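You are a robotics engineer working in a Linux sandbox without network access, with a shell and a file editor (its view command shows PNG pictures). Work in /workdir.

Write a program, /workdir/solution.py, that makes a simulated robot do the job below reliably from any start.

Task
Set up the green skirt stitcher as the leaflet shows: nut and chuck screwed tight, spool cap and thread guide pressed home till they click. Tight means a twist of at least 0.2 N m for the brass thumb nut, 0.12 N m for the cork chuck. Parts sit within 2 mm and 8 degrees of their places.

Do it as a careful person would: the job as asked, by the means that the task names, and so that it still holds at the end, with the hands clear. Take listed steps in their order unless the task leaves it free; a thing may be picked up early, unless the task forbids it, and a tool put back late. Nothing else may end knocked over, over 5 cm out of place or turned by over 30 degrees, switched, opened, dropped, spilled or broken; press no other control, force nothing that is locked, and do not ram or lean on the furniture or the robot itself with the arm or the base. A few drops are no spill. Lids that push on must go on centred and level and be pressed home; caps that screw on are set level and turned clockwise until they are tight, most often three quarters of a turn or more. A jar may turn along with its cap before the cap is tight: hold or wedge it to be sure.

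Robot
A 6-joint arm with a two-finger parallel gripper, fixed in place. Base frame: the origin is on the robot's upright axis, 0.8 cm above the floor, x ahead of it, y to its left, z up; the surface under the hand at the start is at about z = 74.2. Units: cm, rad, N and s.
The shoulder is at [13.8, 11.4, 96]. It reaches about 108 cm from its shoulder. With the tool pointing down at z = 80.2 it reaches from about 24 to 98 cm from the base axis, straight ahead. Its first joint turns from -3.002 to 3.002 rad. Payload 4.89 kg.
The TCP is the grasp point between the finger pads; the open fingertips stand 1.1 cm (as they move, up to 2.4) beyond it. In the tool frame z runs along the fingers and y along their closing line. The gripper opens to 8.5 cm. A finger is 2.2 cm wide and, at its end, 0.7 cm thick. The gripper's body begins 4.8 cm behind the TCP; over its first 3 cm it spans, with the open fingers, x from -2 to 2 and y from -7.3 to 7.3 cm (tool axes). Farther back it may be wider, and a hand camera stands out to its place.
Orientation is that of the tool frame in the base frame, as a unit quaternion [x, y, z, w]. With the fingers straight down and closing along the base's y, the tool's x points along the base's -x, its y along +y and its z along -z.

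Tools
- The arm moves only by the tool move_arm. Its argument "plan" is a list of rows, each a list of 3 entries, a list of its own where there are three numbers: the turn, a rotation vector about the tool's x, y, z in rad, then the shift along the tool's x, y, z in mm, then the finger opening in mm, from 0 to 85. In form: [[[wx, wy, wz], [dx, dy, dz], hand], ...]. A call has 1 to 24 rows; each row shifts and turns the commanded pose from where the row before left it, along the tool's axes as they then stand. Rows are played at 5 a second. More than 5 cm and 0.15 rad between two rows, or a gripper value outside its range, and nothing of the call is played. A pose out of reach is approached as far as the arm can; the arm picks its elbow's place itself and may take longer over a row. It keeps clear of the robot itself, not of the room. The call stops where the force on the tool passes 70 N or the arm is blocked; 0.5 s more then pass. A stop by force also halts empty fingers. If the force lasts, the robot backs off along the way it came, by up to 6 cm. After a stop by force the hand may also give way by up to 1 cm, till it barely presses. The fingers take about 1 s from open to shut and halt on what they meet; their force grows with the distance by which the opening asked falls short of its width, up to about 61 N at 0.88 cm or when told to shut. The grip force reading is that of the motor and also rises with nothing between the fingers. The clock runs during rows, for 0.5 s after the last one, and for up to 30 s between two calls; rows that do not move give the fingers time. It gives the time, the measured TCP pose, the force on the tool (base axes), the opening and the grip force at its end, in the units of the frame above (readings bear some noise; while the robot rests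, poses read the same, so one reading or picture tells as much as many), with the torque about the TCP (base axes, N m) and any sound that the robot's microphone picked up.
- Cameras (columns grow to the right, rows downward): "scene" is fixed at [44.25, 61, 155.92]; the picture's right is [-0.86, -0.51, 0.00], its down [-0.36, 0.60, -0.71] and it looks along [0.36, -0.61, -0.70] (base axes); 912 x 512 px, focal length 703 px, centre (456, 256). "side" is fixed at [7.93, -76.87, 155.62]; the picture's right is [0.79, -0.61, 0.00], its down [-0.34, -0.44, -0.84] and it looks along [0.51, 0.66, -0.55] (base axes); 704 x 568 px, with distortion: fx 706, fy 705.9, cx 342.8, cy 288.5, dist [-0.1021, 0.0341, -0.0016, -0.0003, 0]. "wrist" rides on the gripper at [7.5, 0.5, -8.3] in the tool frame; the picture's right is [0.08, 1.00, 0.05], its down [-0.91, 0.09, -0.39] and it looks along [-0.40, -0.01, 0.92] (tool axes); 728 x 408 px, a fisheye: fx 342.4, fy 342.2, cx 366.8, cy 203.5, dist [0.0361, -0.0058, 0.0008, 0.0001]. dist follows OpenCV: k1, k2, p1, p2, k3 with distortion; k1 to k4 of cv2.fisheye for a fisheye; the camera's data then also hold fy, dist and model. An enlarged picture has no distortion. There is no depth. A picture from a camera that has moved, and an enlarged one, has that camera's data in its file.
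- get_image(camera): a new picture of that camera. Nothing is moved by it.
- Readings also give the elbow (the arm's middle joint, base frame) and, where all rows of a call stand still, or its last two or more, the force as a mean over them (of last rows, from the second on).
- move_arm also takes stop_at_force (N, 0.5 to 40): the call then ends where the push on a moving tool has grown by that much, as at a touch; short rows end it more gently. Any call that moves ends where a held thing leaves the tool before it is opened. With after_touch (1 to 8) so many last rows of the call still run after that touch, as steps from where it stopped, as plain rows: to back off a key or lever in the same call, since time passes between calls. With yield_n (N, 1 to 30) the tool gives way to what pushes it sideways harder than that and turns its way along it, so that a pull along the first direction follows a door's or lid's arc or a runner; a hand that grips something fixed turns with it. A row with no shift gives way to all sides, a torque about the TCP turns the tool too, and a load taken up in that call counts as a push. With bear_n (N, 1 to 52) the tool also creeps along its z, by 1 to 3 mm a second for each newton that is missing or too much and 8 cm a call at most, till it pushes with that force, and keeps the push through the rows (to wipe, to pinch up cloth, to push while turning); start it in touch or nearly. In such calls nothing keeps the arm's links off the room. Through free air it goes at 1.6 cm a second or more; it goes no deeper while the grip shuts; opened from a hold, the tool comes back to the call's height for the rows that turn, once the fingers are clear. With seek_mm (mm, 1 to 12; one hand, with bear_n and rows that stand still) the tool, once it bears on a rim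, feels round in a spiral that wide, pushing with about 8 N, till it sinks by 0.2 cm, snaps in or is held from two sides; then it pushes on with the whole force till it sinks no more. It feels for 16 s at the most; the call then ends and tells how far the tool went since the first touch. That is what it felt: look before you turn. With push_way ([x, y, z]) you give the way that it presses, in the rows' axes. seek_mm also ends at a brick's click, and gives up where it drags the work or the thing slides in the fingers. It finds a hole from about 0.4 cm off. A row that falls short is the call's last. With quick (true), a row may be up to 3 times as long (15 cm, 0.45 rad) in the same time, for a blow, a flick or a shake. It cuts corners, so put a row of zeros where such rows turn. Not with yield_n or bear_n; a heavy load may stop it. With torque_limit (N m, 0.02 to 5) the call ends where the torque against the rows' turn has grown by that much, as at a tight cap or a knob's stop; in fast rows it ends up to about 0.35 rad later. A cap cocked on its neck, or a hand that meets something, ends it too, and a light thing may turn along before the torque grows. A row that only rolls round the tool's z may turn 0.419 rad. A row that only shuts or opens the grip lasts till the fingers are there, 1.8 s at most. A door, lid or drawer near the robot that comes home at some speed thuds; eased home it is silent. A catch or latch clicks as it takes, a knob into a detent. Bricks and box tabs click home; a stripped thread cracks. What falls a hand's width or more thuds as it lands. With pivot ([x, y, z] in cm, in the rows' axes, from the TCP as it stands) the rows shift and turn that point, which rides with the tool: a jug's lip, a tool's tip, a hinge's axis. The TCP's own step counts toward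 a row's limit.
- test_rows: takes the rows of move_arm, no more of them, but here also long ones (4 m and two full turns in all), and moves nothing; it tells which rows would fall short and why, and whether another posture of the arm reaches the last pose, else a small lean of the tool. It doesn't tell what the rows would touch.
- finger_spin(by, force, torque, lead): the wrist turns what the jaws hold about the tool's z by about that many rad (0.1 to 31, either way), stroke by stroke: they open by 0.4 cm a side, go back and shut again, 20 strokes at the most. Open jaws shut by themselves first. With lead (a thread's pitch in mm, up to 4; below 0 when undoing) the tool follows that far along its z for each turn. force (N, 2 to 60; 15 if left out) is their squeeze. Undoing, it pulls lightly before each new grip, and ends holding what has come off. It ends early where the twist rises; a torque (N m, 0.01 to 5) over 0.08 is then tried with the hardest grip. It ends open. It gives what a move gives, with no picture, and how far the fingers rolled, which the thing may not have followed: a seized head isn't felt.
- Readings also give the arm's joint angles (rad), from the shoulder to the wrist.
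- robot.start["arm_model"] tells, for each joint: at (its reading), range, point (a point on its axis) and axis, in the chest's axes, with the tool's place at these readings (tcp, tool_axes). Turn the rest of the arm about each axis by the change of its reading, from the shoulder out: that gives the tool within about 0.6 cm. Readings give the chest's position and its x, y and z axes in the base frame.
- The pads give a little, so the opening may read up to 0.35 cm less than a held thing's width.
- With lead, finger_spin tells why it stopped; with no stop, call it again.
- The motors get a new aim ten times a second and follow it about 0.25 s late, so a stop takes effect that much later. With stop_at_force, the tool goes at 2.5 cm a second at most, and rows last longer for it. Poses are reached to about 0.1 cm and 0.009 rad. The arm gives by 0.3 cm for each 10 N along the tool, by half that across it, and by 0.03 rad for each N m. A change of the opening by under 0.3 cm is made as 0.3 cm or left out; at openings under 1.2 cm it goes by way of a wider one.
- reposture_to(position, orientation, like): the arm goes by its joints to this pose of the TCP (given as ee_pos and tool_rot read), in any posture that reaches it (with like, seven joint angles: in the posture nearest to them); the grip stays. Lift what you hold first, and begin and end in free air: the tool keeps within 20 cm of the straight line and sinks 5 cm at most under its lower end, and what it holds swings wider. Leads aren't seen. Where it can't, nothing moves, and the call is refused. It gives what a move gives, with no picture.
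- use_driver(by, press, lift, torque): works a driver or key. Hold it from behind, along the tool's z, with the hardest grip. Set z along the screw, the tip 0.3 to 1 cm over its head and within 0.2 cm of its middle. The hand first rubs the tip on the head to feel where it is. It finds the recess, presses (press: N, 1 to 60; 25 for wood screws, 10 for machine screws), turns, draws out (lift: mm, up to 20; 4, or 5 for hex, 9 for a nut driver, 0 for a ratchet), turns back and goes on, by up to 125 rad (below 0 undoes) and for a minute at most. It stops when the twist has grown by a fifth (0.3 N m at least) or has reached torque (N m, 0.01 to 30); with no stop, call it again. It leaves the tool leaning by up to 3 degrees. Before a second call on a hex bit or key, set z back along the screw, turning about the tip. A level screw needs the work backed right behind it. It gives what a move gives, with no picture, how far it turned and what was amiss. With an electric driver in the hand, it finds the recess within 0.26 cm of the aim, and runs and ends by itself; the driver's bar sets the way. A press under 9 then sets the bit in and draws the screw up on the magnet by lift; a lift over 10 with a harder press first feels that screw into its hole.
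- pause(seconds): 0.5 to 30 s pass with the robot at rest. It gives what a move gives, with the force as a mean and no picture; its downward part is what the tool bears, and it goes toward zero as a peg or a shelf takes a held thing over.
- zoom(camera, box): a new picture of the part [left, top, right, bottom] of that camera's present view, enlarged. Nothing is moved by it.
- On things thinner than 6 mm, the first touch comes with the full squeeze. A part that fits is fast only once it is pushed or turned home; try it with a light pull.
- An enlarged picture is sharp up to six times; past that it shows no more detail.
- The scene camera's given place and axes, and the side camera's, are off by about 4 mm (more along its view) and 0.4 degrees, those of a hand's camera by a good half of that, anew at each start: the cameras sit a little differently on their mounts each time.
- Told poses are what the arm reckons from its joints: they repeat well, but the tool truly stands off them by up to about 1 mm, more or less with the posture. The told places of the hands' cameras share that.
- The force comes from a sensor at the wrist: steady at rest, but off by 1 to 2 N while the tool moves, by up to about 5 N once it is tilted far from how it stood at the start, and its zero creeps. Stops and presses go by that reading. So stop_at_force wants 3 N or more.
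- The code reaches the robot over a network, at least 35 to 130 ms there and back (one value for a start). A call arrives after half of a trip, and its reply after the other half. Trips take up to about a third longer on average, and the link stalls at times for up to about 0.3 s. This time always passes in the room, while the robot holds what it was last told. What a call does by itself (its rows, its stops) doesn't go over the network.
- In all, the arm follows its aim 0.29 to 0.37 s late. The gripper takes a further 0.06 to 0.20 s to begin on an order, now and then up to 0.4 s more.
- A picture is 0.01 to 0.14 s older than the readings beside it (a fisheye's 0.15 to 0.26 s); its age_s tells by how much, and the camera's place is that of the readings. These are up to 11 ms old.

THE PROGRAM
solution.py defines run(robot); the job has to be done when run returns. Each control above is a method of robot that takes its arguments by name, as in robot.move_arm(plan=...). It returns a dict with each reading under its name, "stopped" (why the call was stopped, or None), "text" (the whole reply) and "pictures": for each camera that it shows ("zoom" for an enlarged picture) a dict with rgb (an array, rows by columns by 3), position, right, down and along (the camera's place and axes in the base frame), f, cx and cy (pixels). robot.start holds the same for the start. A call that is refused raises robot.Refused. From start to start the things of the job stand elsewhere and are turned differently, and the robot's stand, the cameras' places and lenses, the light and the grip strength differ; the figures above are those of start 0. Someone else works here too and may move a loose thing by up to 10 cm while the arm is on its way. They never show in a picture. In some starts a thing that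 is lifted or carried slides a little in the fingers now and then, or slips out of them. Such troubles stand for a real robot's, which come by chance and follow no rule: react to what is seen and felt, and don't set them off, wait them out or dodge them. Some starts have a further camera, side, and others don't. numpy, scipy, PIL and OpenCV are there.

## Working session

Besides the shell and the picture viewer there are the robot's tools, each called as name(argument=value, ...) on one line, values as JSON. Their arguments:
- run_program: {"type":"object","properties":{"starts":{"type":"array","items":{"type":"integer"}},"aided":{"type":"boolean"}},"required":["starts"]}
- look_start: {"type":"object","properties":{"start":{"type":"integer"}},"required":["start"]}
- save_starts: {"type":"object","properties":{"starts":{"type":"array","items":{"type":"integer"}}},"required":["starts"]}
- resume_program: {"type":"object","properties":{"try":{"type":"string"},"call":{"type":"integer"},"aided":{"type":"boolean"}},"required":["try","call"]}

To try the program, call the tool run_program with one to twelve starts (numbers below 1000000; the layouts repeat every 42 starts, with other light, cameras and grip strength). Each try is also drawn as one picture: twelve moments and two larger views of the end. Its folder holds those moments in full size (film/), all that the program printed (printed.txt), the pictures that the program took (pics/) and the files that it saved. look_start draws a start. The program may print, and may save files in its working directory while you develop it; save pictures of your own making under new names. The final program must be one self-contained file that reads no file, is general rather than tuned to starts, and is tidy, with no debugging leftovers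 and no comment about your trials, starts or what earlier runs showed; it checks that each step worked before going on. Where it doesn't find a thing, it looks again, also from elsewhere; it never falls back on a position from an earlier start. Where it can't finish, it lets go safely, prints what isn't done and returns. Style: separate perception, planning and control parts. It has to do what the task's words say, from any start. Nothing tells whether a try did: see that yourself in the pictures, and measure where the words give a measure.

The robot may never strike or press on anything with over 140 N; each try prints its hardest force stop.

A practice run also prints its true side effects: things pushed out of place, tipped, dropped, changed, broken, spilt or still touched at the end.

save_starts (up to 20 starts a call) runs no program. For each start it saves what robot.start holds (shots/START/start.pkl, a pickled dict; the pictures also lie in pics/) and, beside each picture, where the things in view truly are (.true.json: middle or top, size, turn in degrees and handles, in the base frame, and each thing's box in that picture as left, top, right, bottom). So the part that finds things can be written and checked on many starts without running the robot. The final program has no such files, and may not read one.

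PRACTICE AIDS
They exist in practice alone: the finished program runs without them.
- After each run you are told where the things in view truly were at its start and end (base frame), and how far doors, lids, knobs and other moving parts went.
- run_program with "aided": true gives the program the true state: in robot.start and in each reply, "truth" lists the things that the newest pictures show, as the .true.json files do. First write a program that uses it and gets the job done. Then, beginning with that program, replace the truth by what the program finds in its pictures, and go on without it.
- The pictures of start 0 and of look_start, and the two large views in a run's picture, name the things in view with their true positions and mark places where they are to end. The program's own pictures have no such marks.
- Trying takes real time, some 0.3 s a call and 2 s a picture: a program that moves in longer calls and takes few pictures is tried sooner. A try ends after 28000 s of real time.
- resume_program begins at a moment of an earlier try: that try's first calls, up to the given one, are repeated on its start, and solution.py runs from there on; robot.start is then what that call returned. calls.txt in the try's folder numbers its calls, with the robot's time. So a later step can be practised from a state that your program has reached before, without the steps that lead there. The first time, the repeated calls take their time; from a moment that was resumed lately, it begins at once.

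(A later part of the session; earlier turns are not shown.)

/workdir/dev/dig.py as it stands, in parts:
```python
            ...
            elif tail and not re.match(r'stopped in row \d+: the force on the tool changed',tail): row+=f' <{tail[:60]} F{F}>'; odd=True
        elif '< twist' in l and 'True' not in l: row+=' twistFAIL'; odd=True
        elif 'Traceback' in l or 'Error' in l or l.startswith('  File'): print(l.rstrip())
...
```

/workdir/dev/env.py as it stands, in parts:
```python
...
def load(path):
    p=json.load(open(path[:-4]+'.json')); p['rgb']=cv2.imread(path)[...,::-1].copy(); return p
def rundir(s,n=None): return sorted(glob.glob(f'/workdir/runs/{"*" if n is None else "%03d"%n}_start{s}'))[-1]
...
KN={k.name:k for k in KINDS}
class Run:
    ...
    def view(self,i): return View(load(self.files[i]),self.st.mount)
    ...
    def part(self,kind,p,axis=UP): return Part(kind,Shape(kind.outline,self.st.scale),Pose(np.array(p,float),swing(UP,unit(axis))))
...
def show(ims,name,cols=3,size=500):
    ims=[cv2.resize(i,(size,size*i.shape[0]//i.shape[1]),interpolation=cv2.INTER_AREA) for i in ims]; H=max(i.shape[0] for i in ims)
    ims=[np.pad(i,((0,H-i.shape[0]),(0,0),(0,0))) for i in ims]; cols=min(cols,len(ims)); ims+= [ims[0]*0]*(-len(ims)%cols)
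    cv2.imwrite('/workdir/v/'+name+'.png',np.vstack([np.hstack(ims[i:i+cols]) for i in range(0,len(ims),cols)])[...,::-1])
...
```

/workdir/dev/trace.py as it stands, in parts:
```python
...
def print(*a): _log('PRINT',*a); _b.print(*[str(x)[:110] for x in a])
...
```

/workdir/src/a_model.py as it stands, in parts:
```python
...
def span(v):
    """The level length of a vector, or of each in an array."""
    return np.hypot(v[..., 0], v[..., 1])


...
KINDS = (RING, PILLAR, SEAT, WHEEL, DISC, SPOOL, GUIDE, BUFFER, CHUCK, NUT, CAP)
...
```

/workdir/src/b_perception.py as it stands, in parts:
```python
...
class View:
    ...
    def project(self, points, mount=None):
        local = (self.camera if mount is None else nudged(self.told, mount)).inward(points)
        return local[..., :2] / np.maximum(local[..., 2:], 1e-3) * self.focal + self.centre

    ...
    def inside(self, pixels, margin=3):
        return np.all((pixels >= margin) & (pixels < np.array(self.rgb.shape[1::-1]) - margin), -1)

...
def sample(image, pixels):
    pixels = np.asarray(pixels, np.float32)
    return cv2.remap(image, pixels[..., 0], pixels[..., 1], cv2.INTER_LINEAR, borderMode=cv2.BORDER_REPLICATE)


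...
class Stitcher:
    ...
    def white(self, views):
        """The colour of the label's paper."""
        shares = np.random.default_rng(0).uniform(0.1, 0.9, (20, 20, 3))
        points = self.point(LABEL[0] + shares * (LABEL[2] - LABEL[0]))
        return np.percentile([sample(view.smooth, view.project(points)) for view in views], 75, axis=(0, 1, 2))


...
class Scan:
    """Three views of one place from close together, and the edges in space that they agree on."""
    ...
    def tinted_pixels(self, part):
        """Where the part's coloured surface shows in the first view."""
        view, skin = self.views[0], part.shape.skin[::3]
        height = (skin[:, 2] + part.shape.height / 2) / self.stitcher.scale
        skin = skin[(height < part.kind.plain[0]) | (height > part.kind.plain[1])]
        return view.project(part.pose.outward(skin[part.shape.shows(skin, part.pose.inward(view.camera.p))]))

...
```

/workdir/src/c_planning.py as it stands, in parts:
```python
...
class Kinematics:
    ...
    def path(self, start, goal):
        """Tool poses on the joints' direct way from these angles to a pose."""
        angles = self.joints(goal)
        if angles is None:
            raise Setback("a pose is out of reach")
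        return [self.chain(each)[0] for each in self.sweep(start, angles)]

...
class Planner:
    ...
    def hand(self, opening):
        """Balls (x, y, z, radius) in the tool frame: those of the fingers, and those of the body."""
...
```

View /workdir/v/a.png

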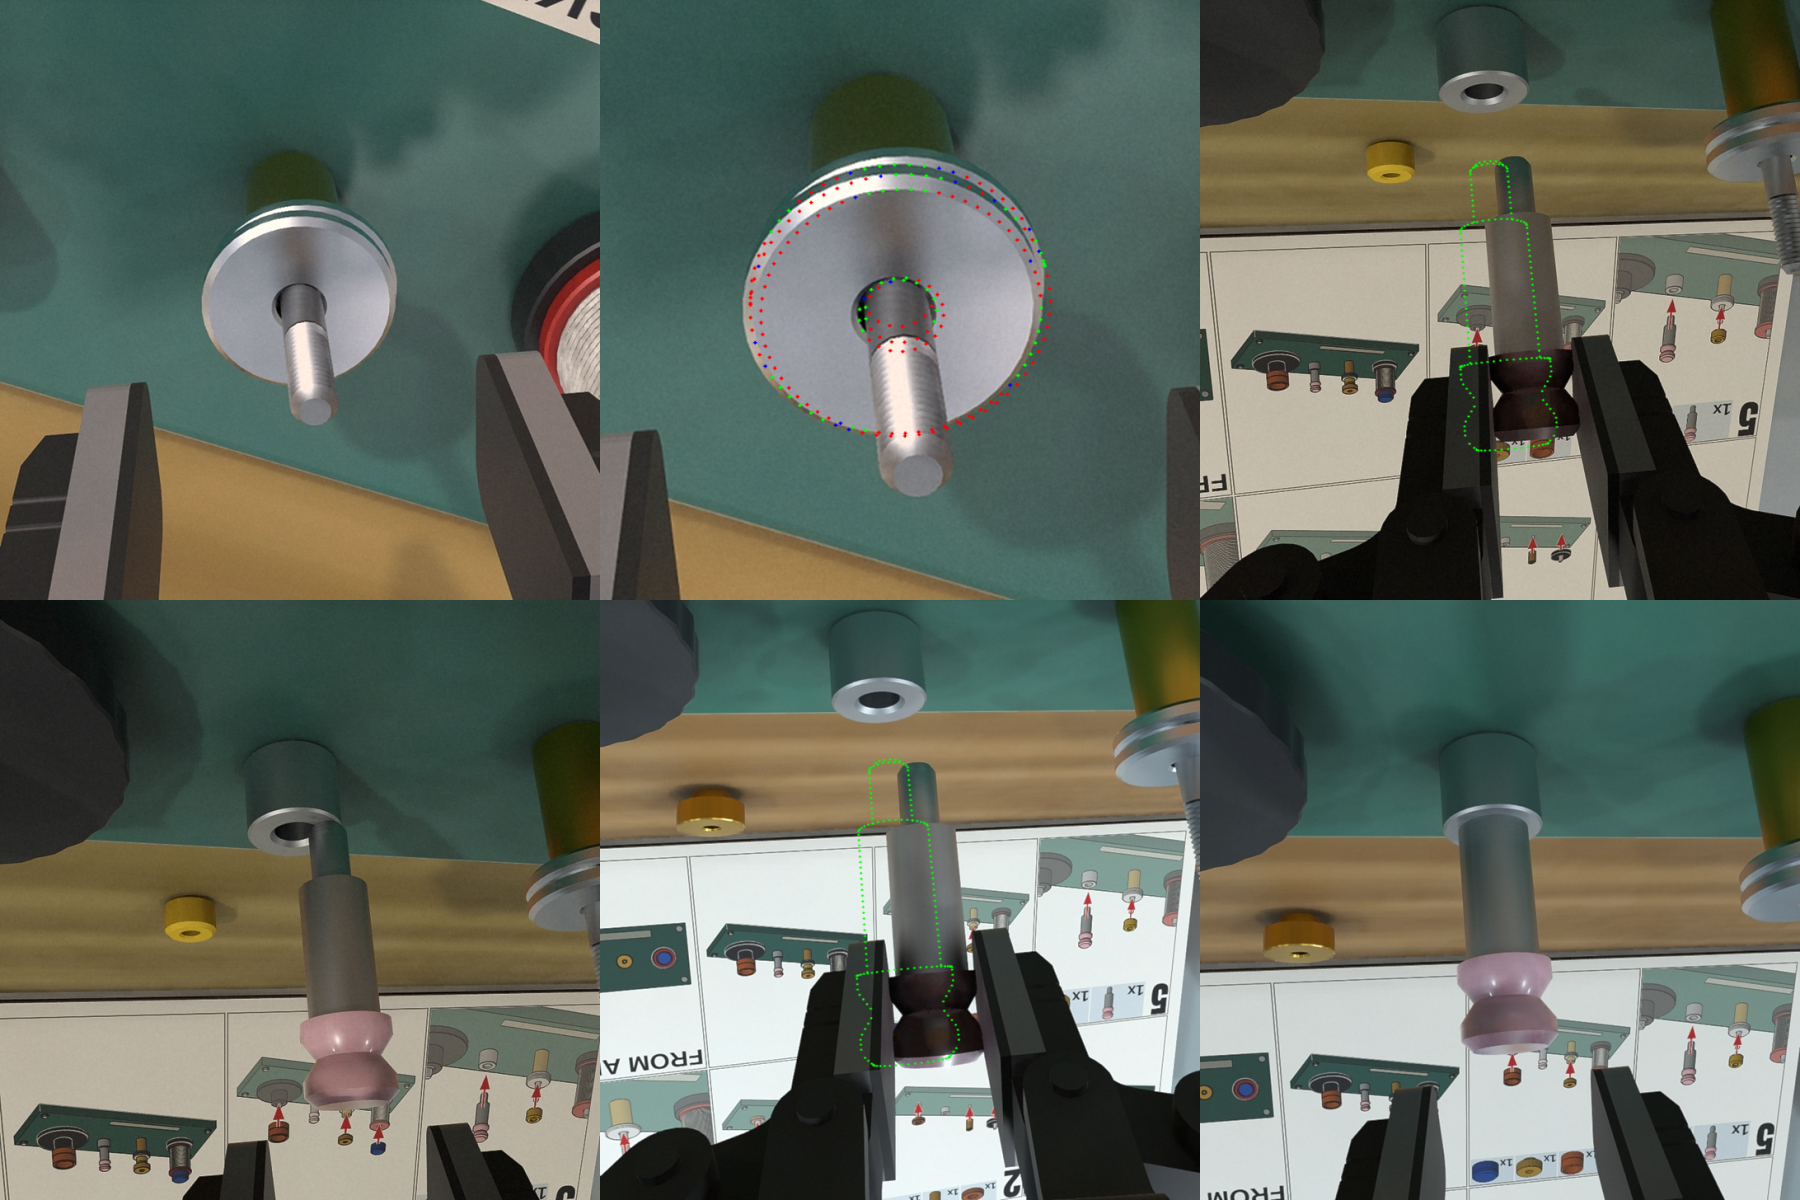

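```bash
cd /workdir/dev && sed -i "s/elif '< twist' in l and 'True' not in l: row+=' twistFAIL'; odd=True/elif '< twist' in l and float(l.split()[-1])<.27: row+=' twist'+l.split()[-1]; odd=True/" dig.py; grep -n "pic 83" -B1 -A16 ../runs/020_start18/log.txt | head -18 | cut -c1-330; echo; grep -n "pic 82" -B3 -A50 ../runs/020_start17/log.txt | grep -v "pic\|lower\|free_hand" | cut -c1-250; cat > t13.py <<'E'
from env import *
R=Run(20,17); ims=[R.view(i).rgb for i in (79,82,86)]
R=Run(20,12); g=np.array([58.8,16.1,76.5])
n=0
for i in range(9,150,3):
    pass
k=0
for i in range(9,143):
    v=R.view(i); px=v.project(g)
    if v.inside(px,20) and i in (12,15,18,21,79,82,85,88,91,94,97,100,133,136,139): 
        print(i,px.round(0),np.linalg.norm(v.camera.p-g).round(0)); 
        h=int(5*v.focal/np.linalg.norm(v.camera.p-g)); ims.append(cv2.getRectSubPix(v.rgb,(2*h,2*h),tuple(map(float,px))))
show(ims,'a',4,450)
E
OMP_NUM_THREADS=1 python t13.py
```

```text
447- 773    . move 5  t 554.4 [84.46, 8.89, 84.71] F [-2.3, 1.2, 1.9] Tz -0.01 w 1.67 26.7 j6 -0.04   
448: 775    . pic 83
449- 775    = seen_in_hand  -> <guide [86.23  8.42 81.61] ax[-0.01  0.01  1.  ] m0.09 ERR[ 0.03 -0.48  0.11] tilt 0/2>
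450- 777    . move 6 {'stop_at_force': 6.0} t 558.1 [84.47, 8.99, 83.46] F [-2.6, 0.9, 2.3] Tz 0.05 w 1.67 27.3 j6 -0.038   
451- 777    > lower 1.46
452- 778     . move 7 {'stop_at_force': 6.0} t 559.6 [84.39, 8.98, 83.18] F [-2.7, 0.7, 2.9] Tz 0.08 w 1.67 26.5 j6 -0.038   stopped in row 4: the force on the tool changed by as much a
453- 780     . move 6 {'stop_at_force': 6.0} t 560.9 [84.4, 8.99, 83.19] F [-2.7, 0.9, 2.9] Tz 0.05 w 1.67 26.9 j6 -0.04   stopped in row 3: the force on the tool changed by as much a
454- 780    < lower 1.19
455- 780    > seek 
456- 798     . move 4 {'bear_n': 8, 'seek_mm': 4} t 578.2 [84.37, 8.95, 82.82] F [-2.8, 1.3, 10.0] Tz -0.04 w 1.67 26.3 j6 -0.073   
457- 798   < thread True
458- 800   . move 2  t 579.9 [84.36, 8.97, 82.82] F [-2.4, 0.9, 2.5] Tz 0.01 w 2.75 0.0 j6 -0.073   
459- 800   . move 2  t 581.0 [84.4, 8.86, 85.45] F [-2.1, 0.8, 1.6] Tz 0.02 w 2.75 0.1 j6 -0.061   
460- 800   > locate thread guide
461- 802    . pic 84
462- 802    = found_on_post  -> None
463- 803    . move 1  t 583.5 [84.38, 8.88, 86.21] F [-1.6, 0.7, 1.9] Tz 0.03 w 2.75 0.1 j6 -0.061   
464- 805    . move 14  t 587.0 [84.84, 9.22, 91.91] F [0.6, 0.2, 0.1] Tz -0.02 w 8.51 0.1 j6 0.002   

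423- 743   = grasp  -> (Pose([89.6  16.51 77.08] z[-0.11 -0.55 -0.83] x[-0.16 -0.81  0.56]), Grip(<guide [1.11 0.92 3.13] ax[-0.79 -0.   -0.62] m1.00> w1.66))
424- 746   . move 16  t 513.1 [89.6, 16.56, 80.43] F [-0.8, -0.6, 1.5] Tz 0.03 w 2.75 0.0 j6 -1.119   
425- 747   . move 1  t 513.9 [89.57, 16.52, 79.48] F [-0.7, -0.3, 2.4] Tz 0.01 w 2.75 0.0 j6 -1.11   
427- 749   = seen_again  -> <guide [88.17 14.08 75.11] ax[0.66 0.75 0.06] m0.66 ERR[-0.03 -0.02  0.01] tilt 87/87>
428- 749   . move 3 {'stop_at_force': 6.0} t 516.7 [89.65, 16.61, 78.89] F [-0.6, -0.7, 2.0] Tz 0.01 w 2.75 0.1 j6 -1.11   
430- 751    . move 9 {'stop_at_force': 6.0} t 519.2 [89.61, 16.53, 77.06] F [-0.6, -0.6, 2.2] Tz 0.04 w 2.75 0.1 j6 -1.112   
432- 751   > close_on 1.66
433- 752    . move 2  t 520.6 [89.62, 16.54, 77.08] F [-0.5, -0.7, 2.5] Tz 0.02 w 2.13 29.5 j6 -1.112   
434- 752   PRINT thread guide: the fingers did not close on the part
436- 753    . move 2  t 522.1 [89.61, 16.54, 77.08] F [-0.6, -0.4, 2.3] Tz 0.04 w 3.29 0.0 j6 -1.112   
437- 753    . move 2  t 523.2 [89.64, 16.54, 80.06] F [-0.4, -0.9, 1.8] Tz -0.05 w 3.29 0.2 j6 -1.112   
438- 753   > locate thread guide
439- 754    . move 1  t 524.1 [89.62, 16.52, 80.34] F [-0.5, -0.7, 1.9] Tz -0.03 w 3.29 0.0 j6 -1.112   
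440- 756    . move 16  t 528.1 [86.63, 14.47, 92.06] F [-0.1, 0.2, 0.2] Tz -0.02 w 8.47 0.1 j6 0.007   
442- 758    . move 1  t 530.3 [89.82, 16.47, 91.88] F [-0.4, 0.3, 0.2] Tz -0.04 w 8.47 0.1 j6 0.028   
444- 761    . move 1  t 532.6 [89.81, 12.78, 91.85] F [0.2, -0.1, 0.3] Tz -0.01 w 8.47 0.2 j6 -0.01   
446- 765   < locate (<guide [88.11 14.04 75.16] ax[0.65 0.76 0.06] m0.62 ERR[-0.09 -0.06  0.06] tilt 86/87>, (View, View, View))
447- 767   = grasp  -> (Pose([89.5  16.51 77.12] z[-0.1  -0.56 -0.83] x[ 0.15  0.81 -0.56]), Grip(<guide [-1.1  -0.92  3.13] ax[ 0.78 -0.   -0.62] m1.00> w1.66))
448- 770   . move 18  t 541.5 [89.52, 16.49, 80.41] F [-0.9, -0.7, 1.9] Tz 0.03 w 2.79 0.1 j6 2.009   
449- 771   . move 1  t 542.4 [89.37, 16.47, 79.45] F [-0.6, -0.7, 2.4] Tz 0.02 w 2.79 0.0 j6 2.007   
451- 773   = seen_again  -> <guide [88.14 14.04 75.11] ax[0.65 0.75 0.05] m0.57 ERR[-0.06 -0.06  0.01] tilt 87/87>
452- 774   . move 3 {'stop_at_force': 6.0} t 545.1 [89.54, 16.49, 78.89] F [-0.7, -0.6, 2.4] Tz 0.03 w 2.79 0.1 j6 2.005   
454- 775    . move 9 {'stop_at_force': 6.0} t 547.6 [89.56, 16.4, 77.03] F [-0.5, -0.7, 2.3] Tz -0.02 w 2.79 0.0 j6 2.004   
456- 775   > close_on 1.66
457- 776    . move 2  t 549.0 [89.49, 16.47, 77.01] F [-0.5, -0.9, 3.0] Tz -0.03 w 2.13 30.8 j6 2.005   
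458- 776   PRINT thread guide: the fingers did not close on the part
460- 777    . move 2  t 550.3 [89.49, 16.48, 77.01] F [-0.6, -0.8, 2.7] Tz -0.02 w 3.29 0.0 j6 2.005   
461- 778    . move 2  t 551.4 [89.59, 16.49, 80.04] F [-0.7, -0.7, 1.7] Tz -0.02 w 3.29 0.0 j6 2.005   
462- 778   > locate thread guide
463- 778    . move 1  t 552.3 [89.52, 16.57, 80.35] F [-0.7, -1.2, 2.5] Tz -0.02 w 3.29 0.0 j6 2.007   
464- 780    . move 20  t 556.9 [86.64, 14.48, 92.1] F [-0.1, 0.1, 0.5] Tz -0.01 w 8.47 0.0 j6 0.012   
466- 783    . move 1  t 559.2 [89.74, 16.3, 91.87] F [-0.4, -0.2, 0.2] Tz -0.03 w 8.47 0.1 j6 0.024   
468- 786    . move 1  t 561.4 [89.82, 12.73, 91.93] F [-0.3, 0.2, 0.5] Tz 0.0 w 8.47 0.0 j6 -0.017   
470- 790   < locate (<guide [88.08 13.98 75.16] ax[0.63 0.78 0.07] m0.67 ERR[-0.02 -0.02  0.06] tilt 86/87>, (View, View, View))
471- 793   = grasp  -> (Pose([88.   14.05 77.14] z[-0.23 -0.52 -0.83] x[-0.33 -0.75  0.56]), Grip(<guide [-1.09 -0.1   1.64] ax[-0.78 -0.   -0.62] m1.00> w1.29))
472- 797   . move 16  t 570.6 [87.53, 14.01, 80.33] F [-0.5, -0.3, 2.0] Tz 0.01 w 2.43 0.1 j6 -0.918   
473- 798   . move 1  t 571.4 [87.99, 14.01, 79.56] F [-1.0, -0.7, 1.5] Tz 0.03 w 2.43 0.1 j6 -0.918   
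475- 800   = seen_again  -> <guide [88.09 13.99 75.11] ax[0.63 0.78 0.06] m0.69 ERR[-0.01 -0.01  0.01] tilt 86/87>
476- 800   . move 3 {'stop_at_force': 6.0} t 574.3 [88.04, 14.07, 78.96] F [-0.6, -0.7, 2.4] Tz 0.01 w 2.43 0.1 j6 -0.916   
21 [165. 386.] 49.0
97 [165. 386.] 49.0
136 [426. 499.] 50.0
139 [ 43. 523.] 58.0
```

View /workdir/v/a.png

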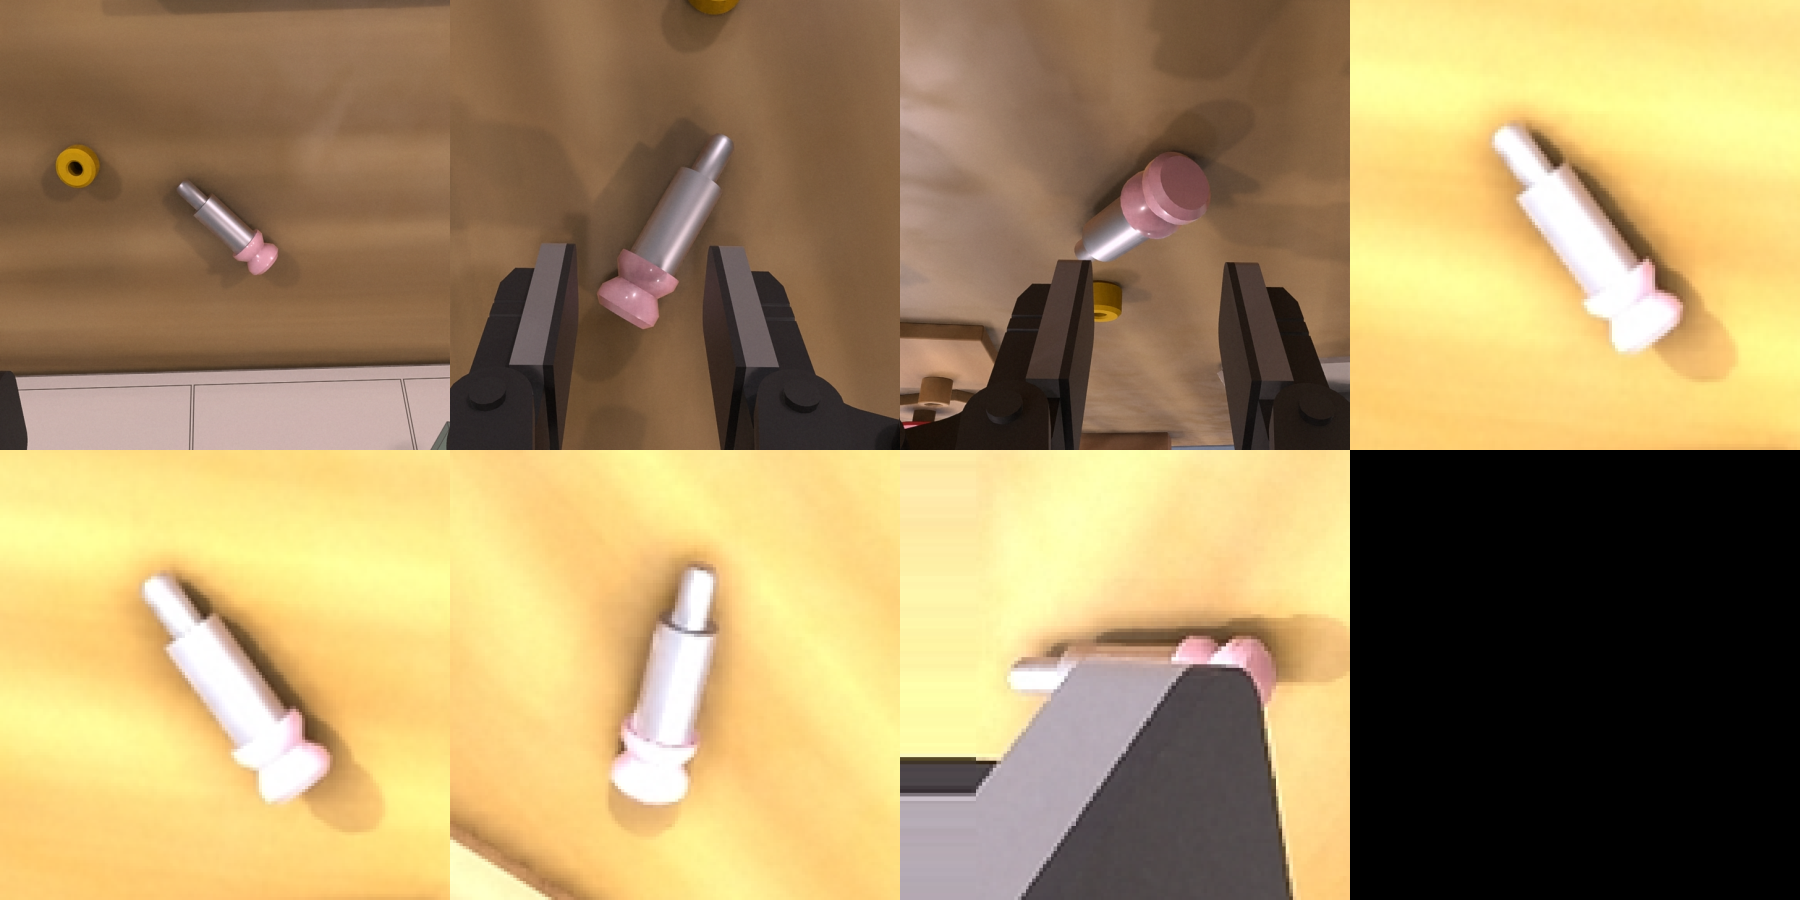

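```bash
cd /workdir/dev && cat >> env.py <<'E'
import re
SK={k.name.split()[-1]:k for k in KINDS}
def allruns(first=15): return [(int(d[-3-len(d.split('_')[-1])-1:][:3]),int(d.split('start')[-1])) for d in sorted(glob.glob('/workdir/runs/*_start*')) if int(os.path.basename(d)[:3])>=first and os.path.exists(d+'/world00.pkl')]
def vec(s): return np.array([float(x) for x in s.split()])
def events(n,s):
    """(what, step index, last pic, kind, p, axis, match, err) from the log"""
    pic=-1; k=-1; out=[]
    for l in open(rundir(s,n)+'/log.txt'):
        if '. pic' in l: pic=int(l.split()[-1])
        if '> take' in l: k+=1
        m=re.search(r'(locate|seen_again|seen_in_hand|found_on_post|note_part)\W+(?:-> )?\(?(?:None|<(\w+) \[(.*?)\] ax\[(.*?)\] m([\d.]+)(?: ERR\[(.*?)\])?)',l)
        if m: out.append(dict(what=m[1],k=k,pic=pic,kind=SK.get(m[2]),p=m[3] and vec(m[3]),ax=m[4] and vec(m[4]),m=m[5] and float(m[5]),err=m[6] and vec(m[6]),views=l.count('View')))
    return out
E
cat > t14.py <<'E'
from env import *
from collections import defaultdict
C=defaultdict(list); Hs=defaultdict(list)
for n,s in allruns():
    R=Run(n,s); E=events(n,s); H={h['pic']:h for h in pickle.load(open(R.d+'/hand.pkl','rb'))}
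    print((n,s),R.white.round(0),end='; ')
    for e in E:
        if e['what']=='locate' and e['views']==3 and e['err'] is not None and np.linalg.norm(e['err'])<1:
            v=R.view(e['pic']-2); sc=Scan.__new__(Scan); sc.views=[v]; sc.stitcher=R.st
            hsv=cv2.cvtColor(v.smooth/R.white.astype(np.float32),cv2.COLOR_RGB2HSV); hsv[...,0]=(hsv[...,0]+90)%360-90; sc.hsv=hsv
            p=R.part(e['kind'],e['p'],e['ax']); px=sc.tinted_pixels(p)[None]
            C[e['kind'].name].append(np.r_[sample(cv2.inRange(hsv,*np.float32(p.kind.colour))/np.float32(255),px).mean(),np.median(sample(hsv,px)[0],0),s])
        if e['what']=='seen_in_hand' and e['err'] is not None:
            t=e['p']-e['err']; Hs[e['kind'].name].append((span(H[e['pic']]['p']-t),span(e['err'])))
print()
for k,v in C.items():
    v=np.array(v); o=np.argsort(v[:,0])[:3]; print('%-16s'%k,'share',v[o,0].round(2),v[o,4].astype(int),'lo',v[:,1:4].min(0).round(2),'hi',v[:,1:4].max(0).round(2),KN[k].colour)
for k,v in Hs.items():
    v=np.array(v); print('%-16s'%k,'pred rms %.2f max %.2f | fit rms %.2f max %.2f'%(np.sqrt((v[:,0]**2).mean()),v[:,0].max(),np.sqrt((v[:,1]**2).mean()),v[:,1].max()))
E
OMP_NUM_THREADS=1 python t14.py; grep -h -A1 "close_on 1\.[678]" ../runs/020_start{6,7,10,15}/log.txt | grep -v "^--" | cut -c1-120
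```

```text
 731   > close_on 1.67
 733    . move 2  t 524.1 [79.16, 21.66, 76.69] F [-0.5, -1.0, -1.1] Tz 0.09 w 1.59 23.4 j6 -0.106   
 779   > close_on 1.67
 781    . move 2  t 579.3 [65.22, 3.85, 76.61] F [-0.3, -0.7, 0.1] Tz 0.01 w 1.49 17.6 j6 -0.52   
 737   > close_on 1.75
 738    . move 2  t 532.1 [67.14, 27.61, 78.03] F [-1.8, 1.7, -0.8] Tz -0.2 w 1.69 27.7 j6 -1.333   
 789   > close_on 1.75
 790    . move 2  t 588.3 [83.83, 12.32, 78.75] F [-0.7, -0.4, 2.9] Tz -0.02 w 1.55 25.9 j6 0.002   
 709   > close_on 1.69
 711    . move 2  t 526.4 [84.22, 15.54, 77.59] F [-0.9, 0.6, -0.9] Tz 0.01 w 1.63 41.4 j6 0.522   
 760   > close_on 1.69
 762    . move 2  t 584.0 [71.74, 10.65, 78.11] F [-0.8, 0.6, -0.5] Tz -0.01 w 1.44 24.0 j6 -1.044   
 401   > close_on 1.68
 402    . move 2  t 255.9 [53.41, 9.33, 77.49] F [-0.2, 1.2, 1.1] Tz 0.03 w 1.65 44.5 j6 -0.003   
 733   > close_on 1.89
 734    . move 2  t 524.4 [65.99, -10.13, 77.7] F [0.0, 2.9, 0.7] Tz 0.17 w 1.84 43.1 j6 -1.1   
 785   > close_on 1.89
 787    . move 2  t 582.0 [86.08, -12.77, 76.75] F [0.1, 1.2, 1.0] Tz 0.03 w 1.59 26.3 j6 -0.002   Traceback (most recent call last):
  File "/workdir/dev/t14.py", line 5, in <module>
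    R=Run(n,s); E=events(n,s); H={h['pic']:h for h in pickle.load(open(R.d+'/hand.pkl','rb'))}
                                                                  ~~~~^^^^^^^^^^^^^^^^^^^^^^
FileNotFoundError: [Errno 2] No such file or directory: '/workdir/runs/015_start0/hand.pkl'
```

```bash
cd /workdir/dev && sed -i "s/H={h\['pic'\]:h for h in pickle.load(open(R.d+'\/hand.pkl','rb'))}/H={h['pic']:h for h in pickle.load(open(R.d+'\/hand.pkl','rb'))} if os.path.exists(R.d+'\/hand.pkl') else {}/; s/if e\['what'\]=='seen_in_hand' and/if H and e['what']=='seen_in_hand' and/" t14.py && OMP_NUM_THREADS=1 python t14.py
```

```text
(15, 0) [215. 214. 202.]; (15, 19) [236. 241. 225.]; (16, 13) [219. 211. 198.]; (16, 14) [252. 233. 223.]; (16, 5) [202. 201. 179.]; (16, 8) [220. 204. 189.]; (17, 1) [215. 215. 220.]; (17, 2) [251. 245. 246.]; (17, 3) [252. 253. 253.]; (17, 4) [217. 221. 205.]; (17, 6) [244. 244. 239.]; (17, 7) [199. 211. 208.]; (17, 9) [250. 245. 218.]; (20, 10) [220. 193. 177.]; (20, 11) [233. 219. 206.]; (20, 12) [252. 253. 253.]; (20, 15) [224. 219. 201.]; (20, 16) [227. 236. 237.]; (20, 17) [207. 185. 177.]; (20, 18) [200. 195. 178.]; (20, 53) [196. 204. 208.]; (20, 6) [244. 244. 240.]; (20, 7) [198. 211. 208.]; 
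bronze ring      share [0.58 0.82 0.92] [12 15 19] lo [16.54  0.53  0.49] hi [26.7   0.65  0.79] ((6, 0.46, 0.2), (32, 1.0, 9.0))
brass pillar     share [0.34 0.38 0.41] [12  9 14] lo [26.73  0.63  0.44] hi [36.11  0.79  0.72] ((28, 0.58, 0.12), (64, 1.0, 9.0))
spool seat       share [0.73 0.76 0.77] [14 15  4] lo [23.33  0.02  0.27] hi [255.26   0.15   0.42] ((-90, 0.0, 0.0), (270, 0.3, 0.52))
hand wheel       share [0.89 0.89 0.89] [14  8 13] lo [-17.65   0.04   0.26] hi [247.92   0.13   0.46] ((-90, 0.0, 0.0), (270, 0.3, 0.52))
tension disc     share [0.76 0.78 0.78] [2 4 2] lo [209.23   0.07   0.49] hi [247.65   0.18   1.09] ((-90, 0.0, 0.38), (270, 0.24, 9.0))
thread spool     share [0.68 0.79 0.79] [12  3  1] lo [-7.47  0.55  0.75] hi [9.72 0.77 1.01] ((-18, 0.42, 0.3), (12, 1.0, 9.0))
thread guide     share [0.29 0.52 0.55] [12 19  1] lo [-19.65   0.15   0.77] hi [7.79 0.27 1.01] ((-75, 0.1, 0.5), (12, 0.42, 9.0))
tension buffer   share [0.84 0.84 0.84] [12  9  2] lo [40.48  0.68  0.67] hi [50.19  0.9   1.  ] ((33, 0.56, 0.45), (64, 1.0, 9.0))
cork chuck       share [0.89 0.91 0.95] [16  5 14] lo [16.29  0.62  0.49] hi [25.72  0.8   0.94] ((8, 0.52, 0.25), (42, 1.0, 9.0))
brass thumb nut  share [0.66 0.66 0.78] [19 19 14] lo [33.76  0.61  0.46] hi [44.61  0.79  0.87] ((28, 0.58, 0.12), (64, 1.0, 9.0))
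spool cap        share [0.65 0.65 0.7 ] [15 19  0] lo [216.37   0.52   0.62] hi [227.57   0.65   0.86] ((200, 0.35, 0.2), (245, 1.0, 9.0))
bronze ring      pred rms 0.08 max 0.16 | fit rms 0.07 max 0.12
brass pillar     pred rms 0.09 max 0.16 | fit rms 0.08 max 0.17
spool seat       pred rms 0.11 max 0.21 | fit rms 0.08 max 0.13
hand wheel       pred rms 0.10 max 0.17 | fit rms 0.07 max 0.15
tension disc     pred rms 0.09 max 0.16 | fit rms 0.06 max 0.13
thread spool     pred rms 0.09 max 0.14 | fit rms 0.07 max 0.13
thread guide     pred rms 0.23 max 0.58 | fit rms 0.20 max 0.58
tension buffer   pred rms 0.10 max 0.17 | fit rms 0.09 max 0.21
cork chuck       pred rms 0.09 max 0.18 | fit rms 0.06 max 0.09
brass thumb nut  pred rms 0.08 max 0.15 | fit rms 0.06 max 0.13
spool cap        pred rms 0.08 max 0.13 | fit rms 0.06 max 0.13
```

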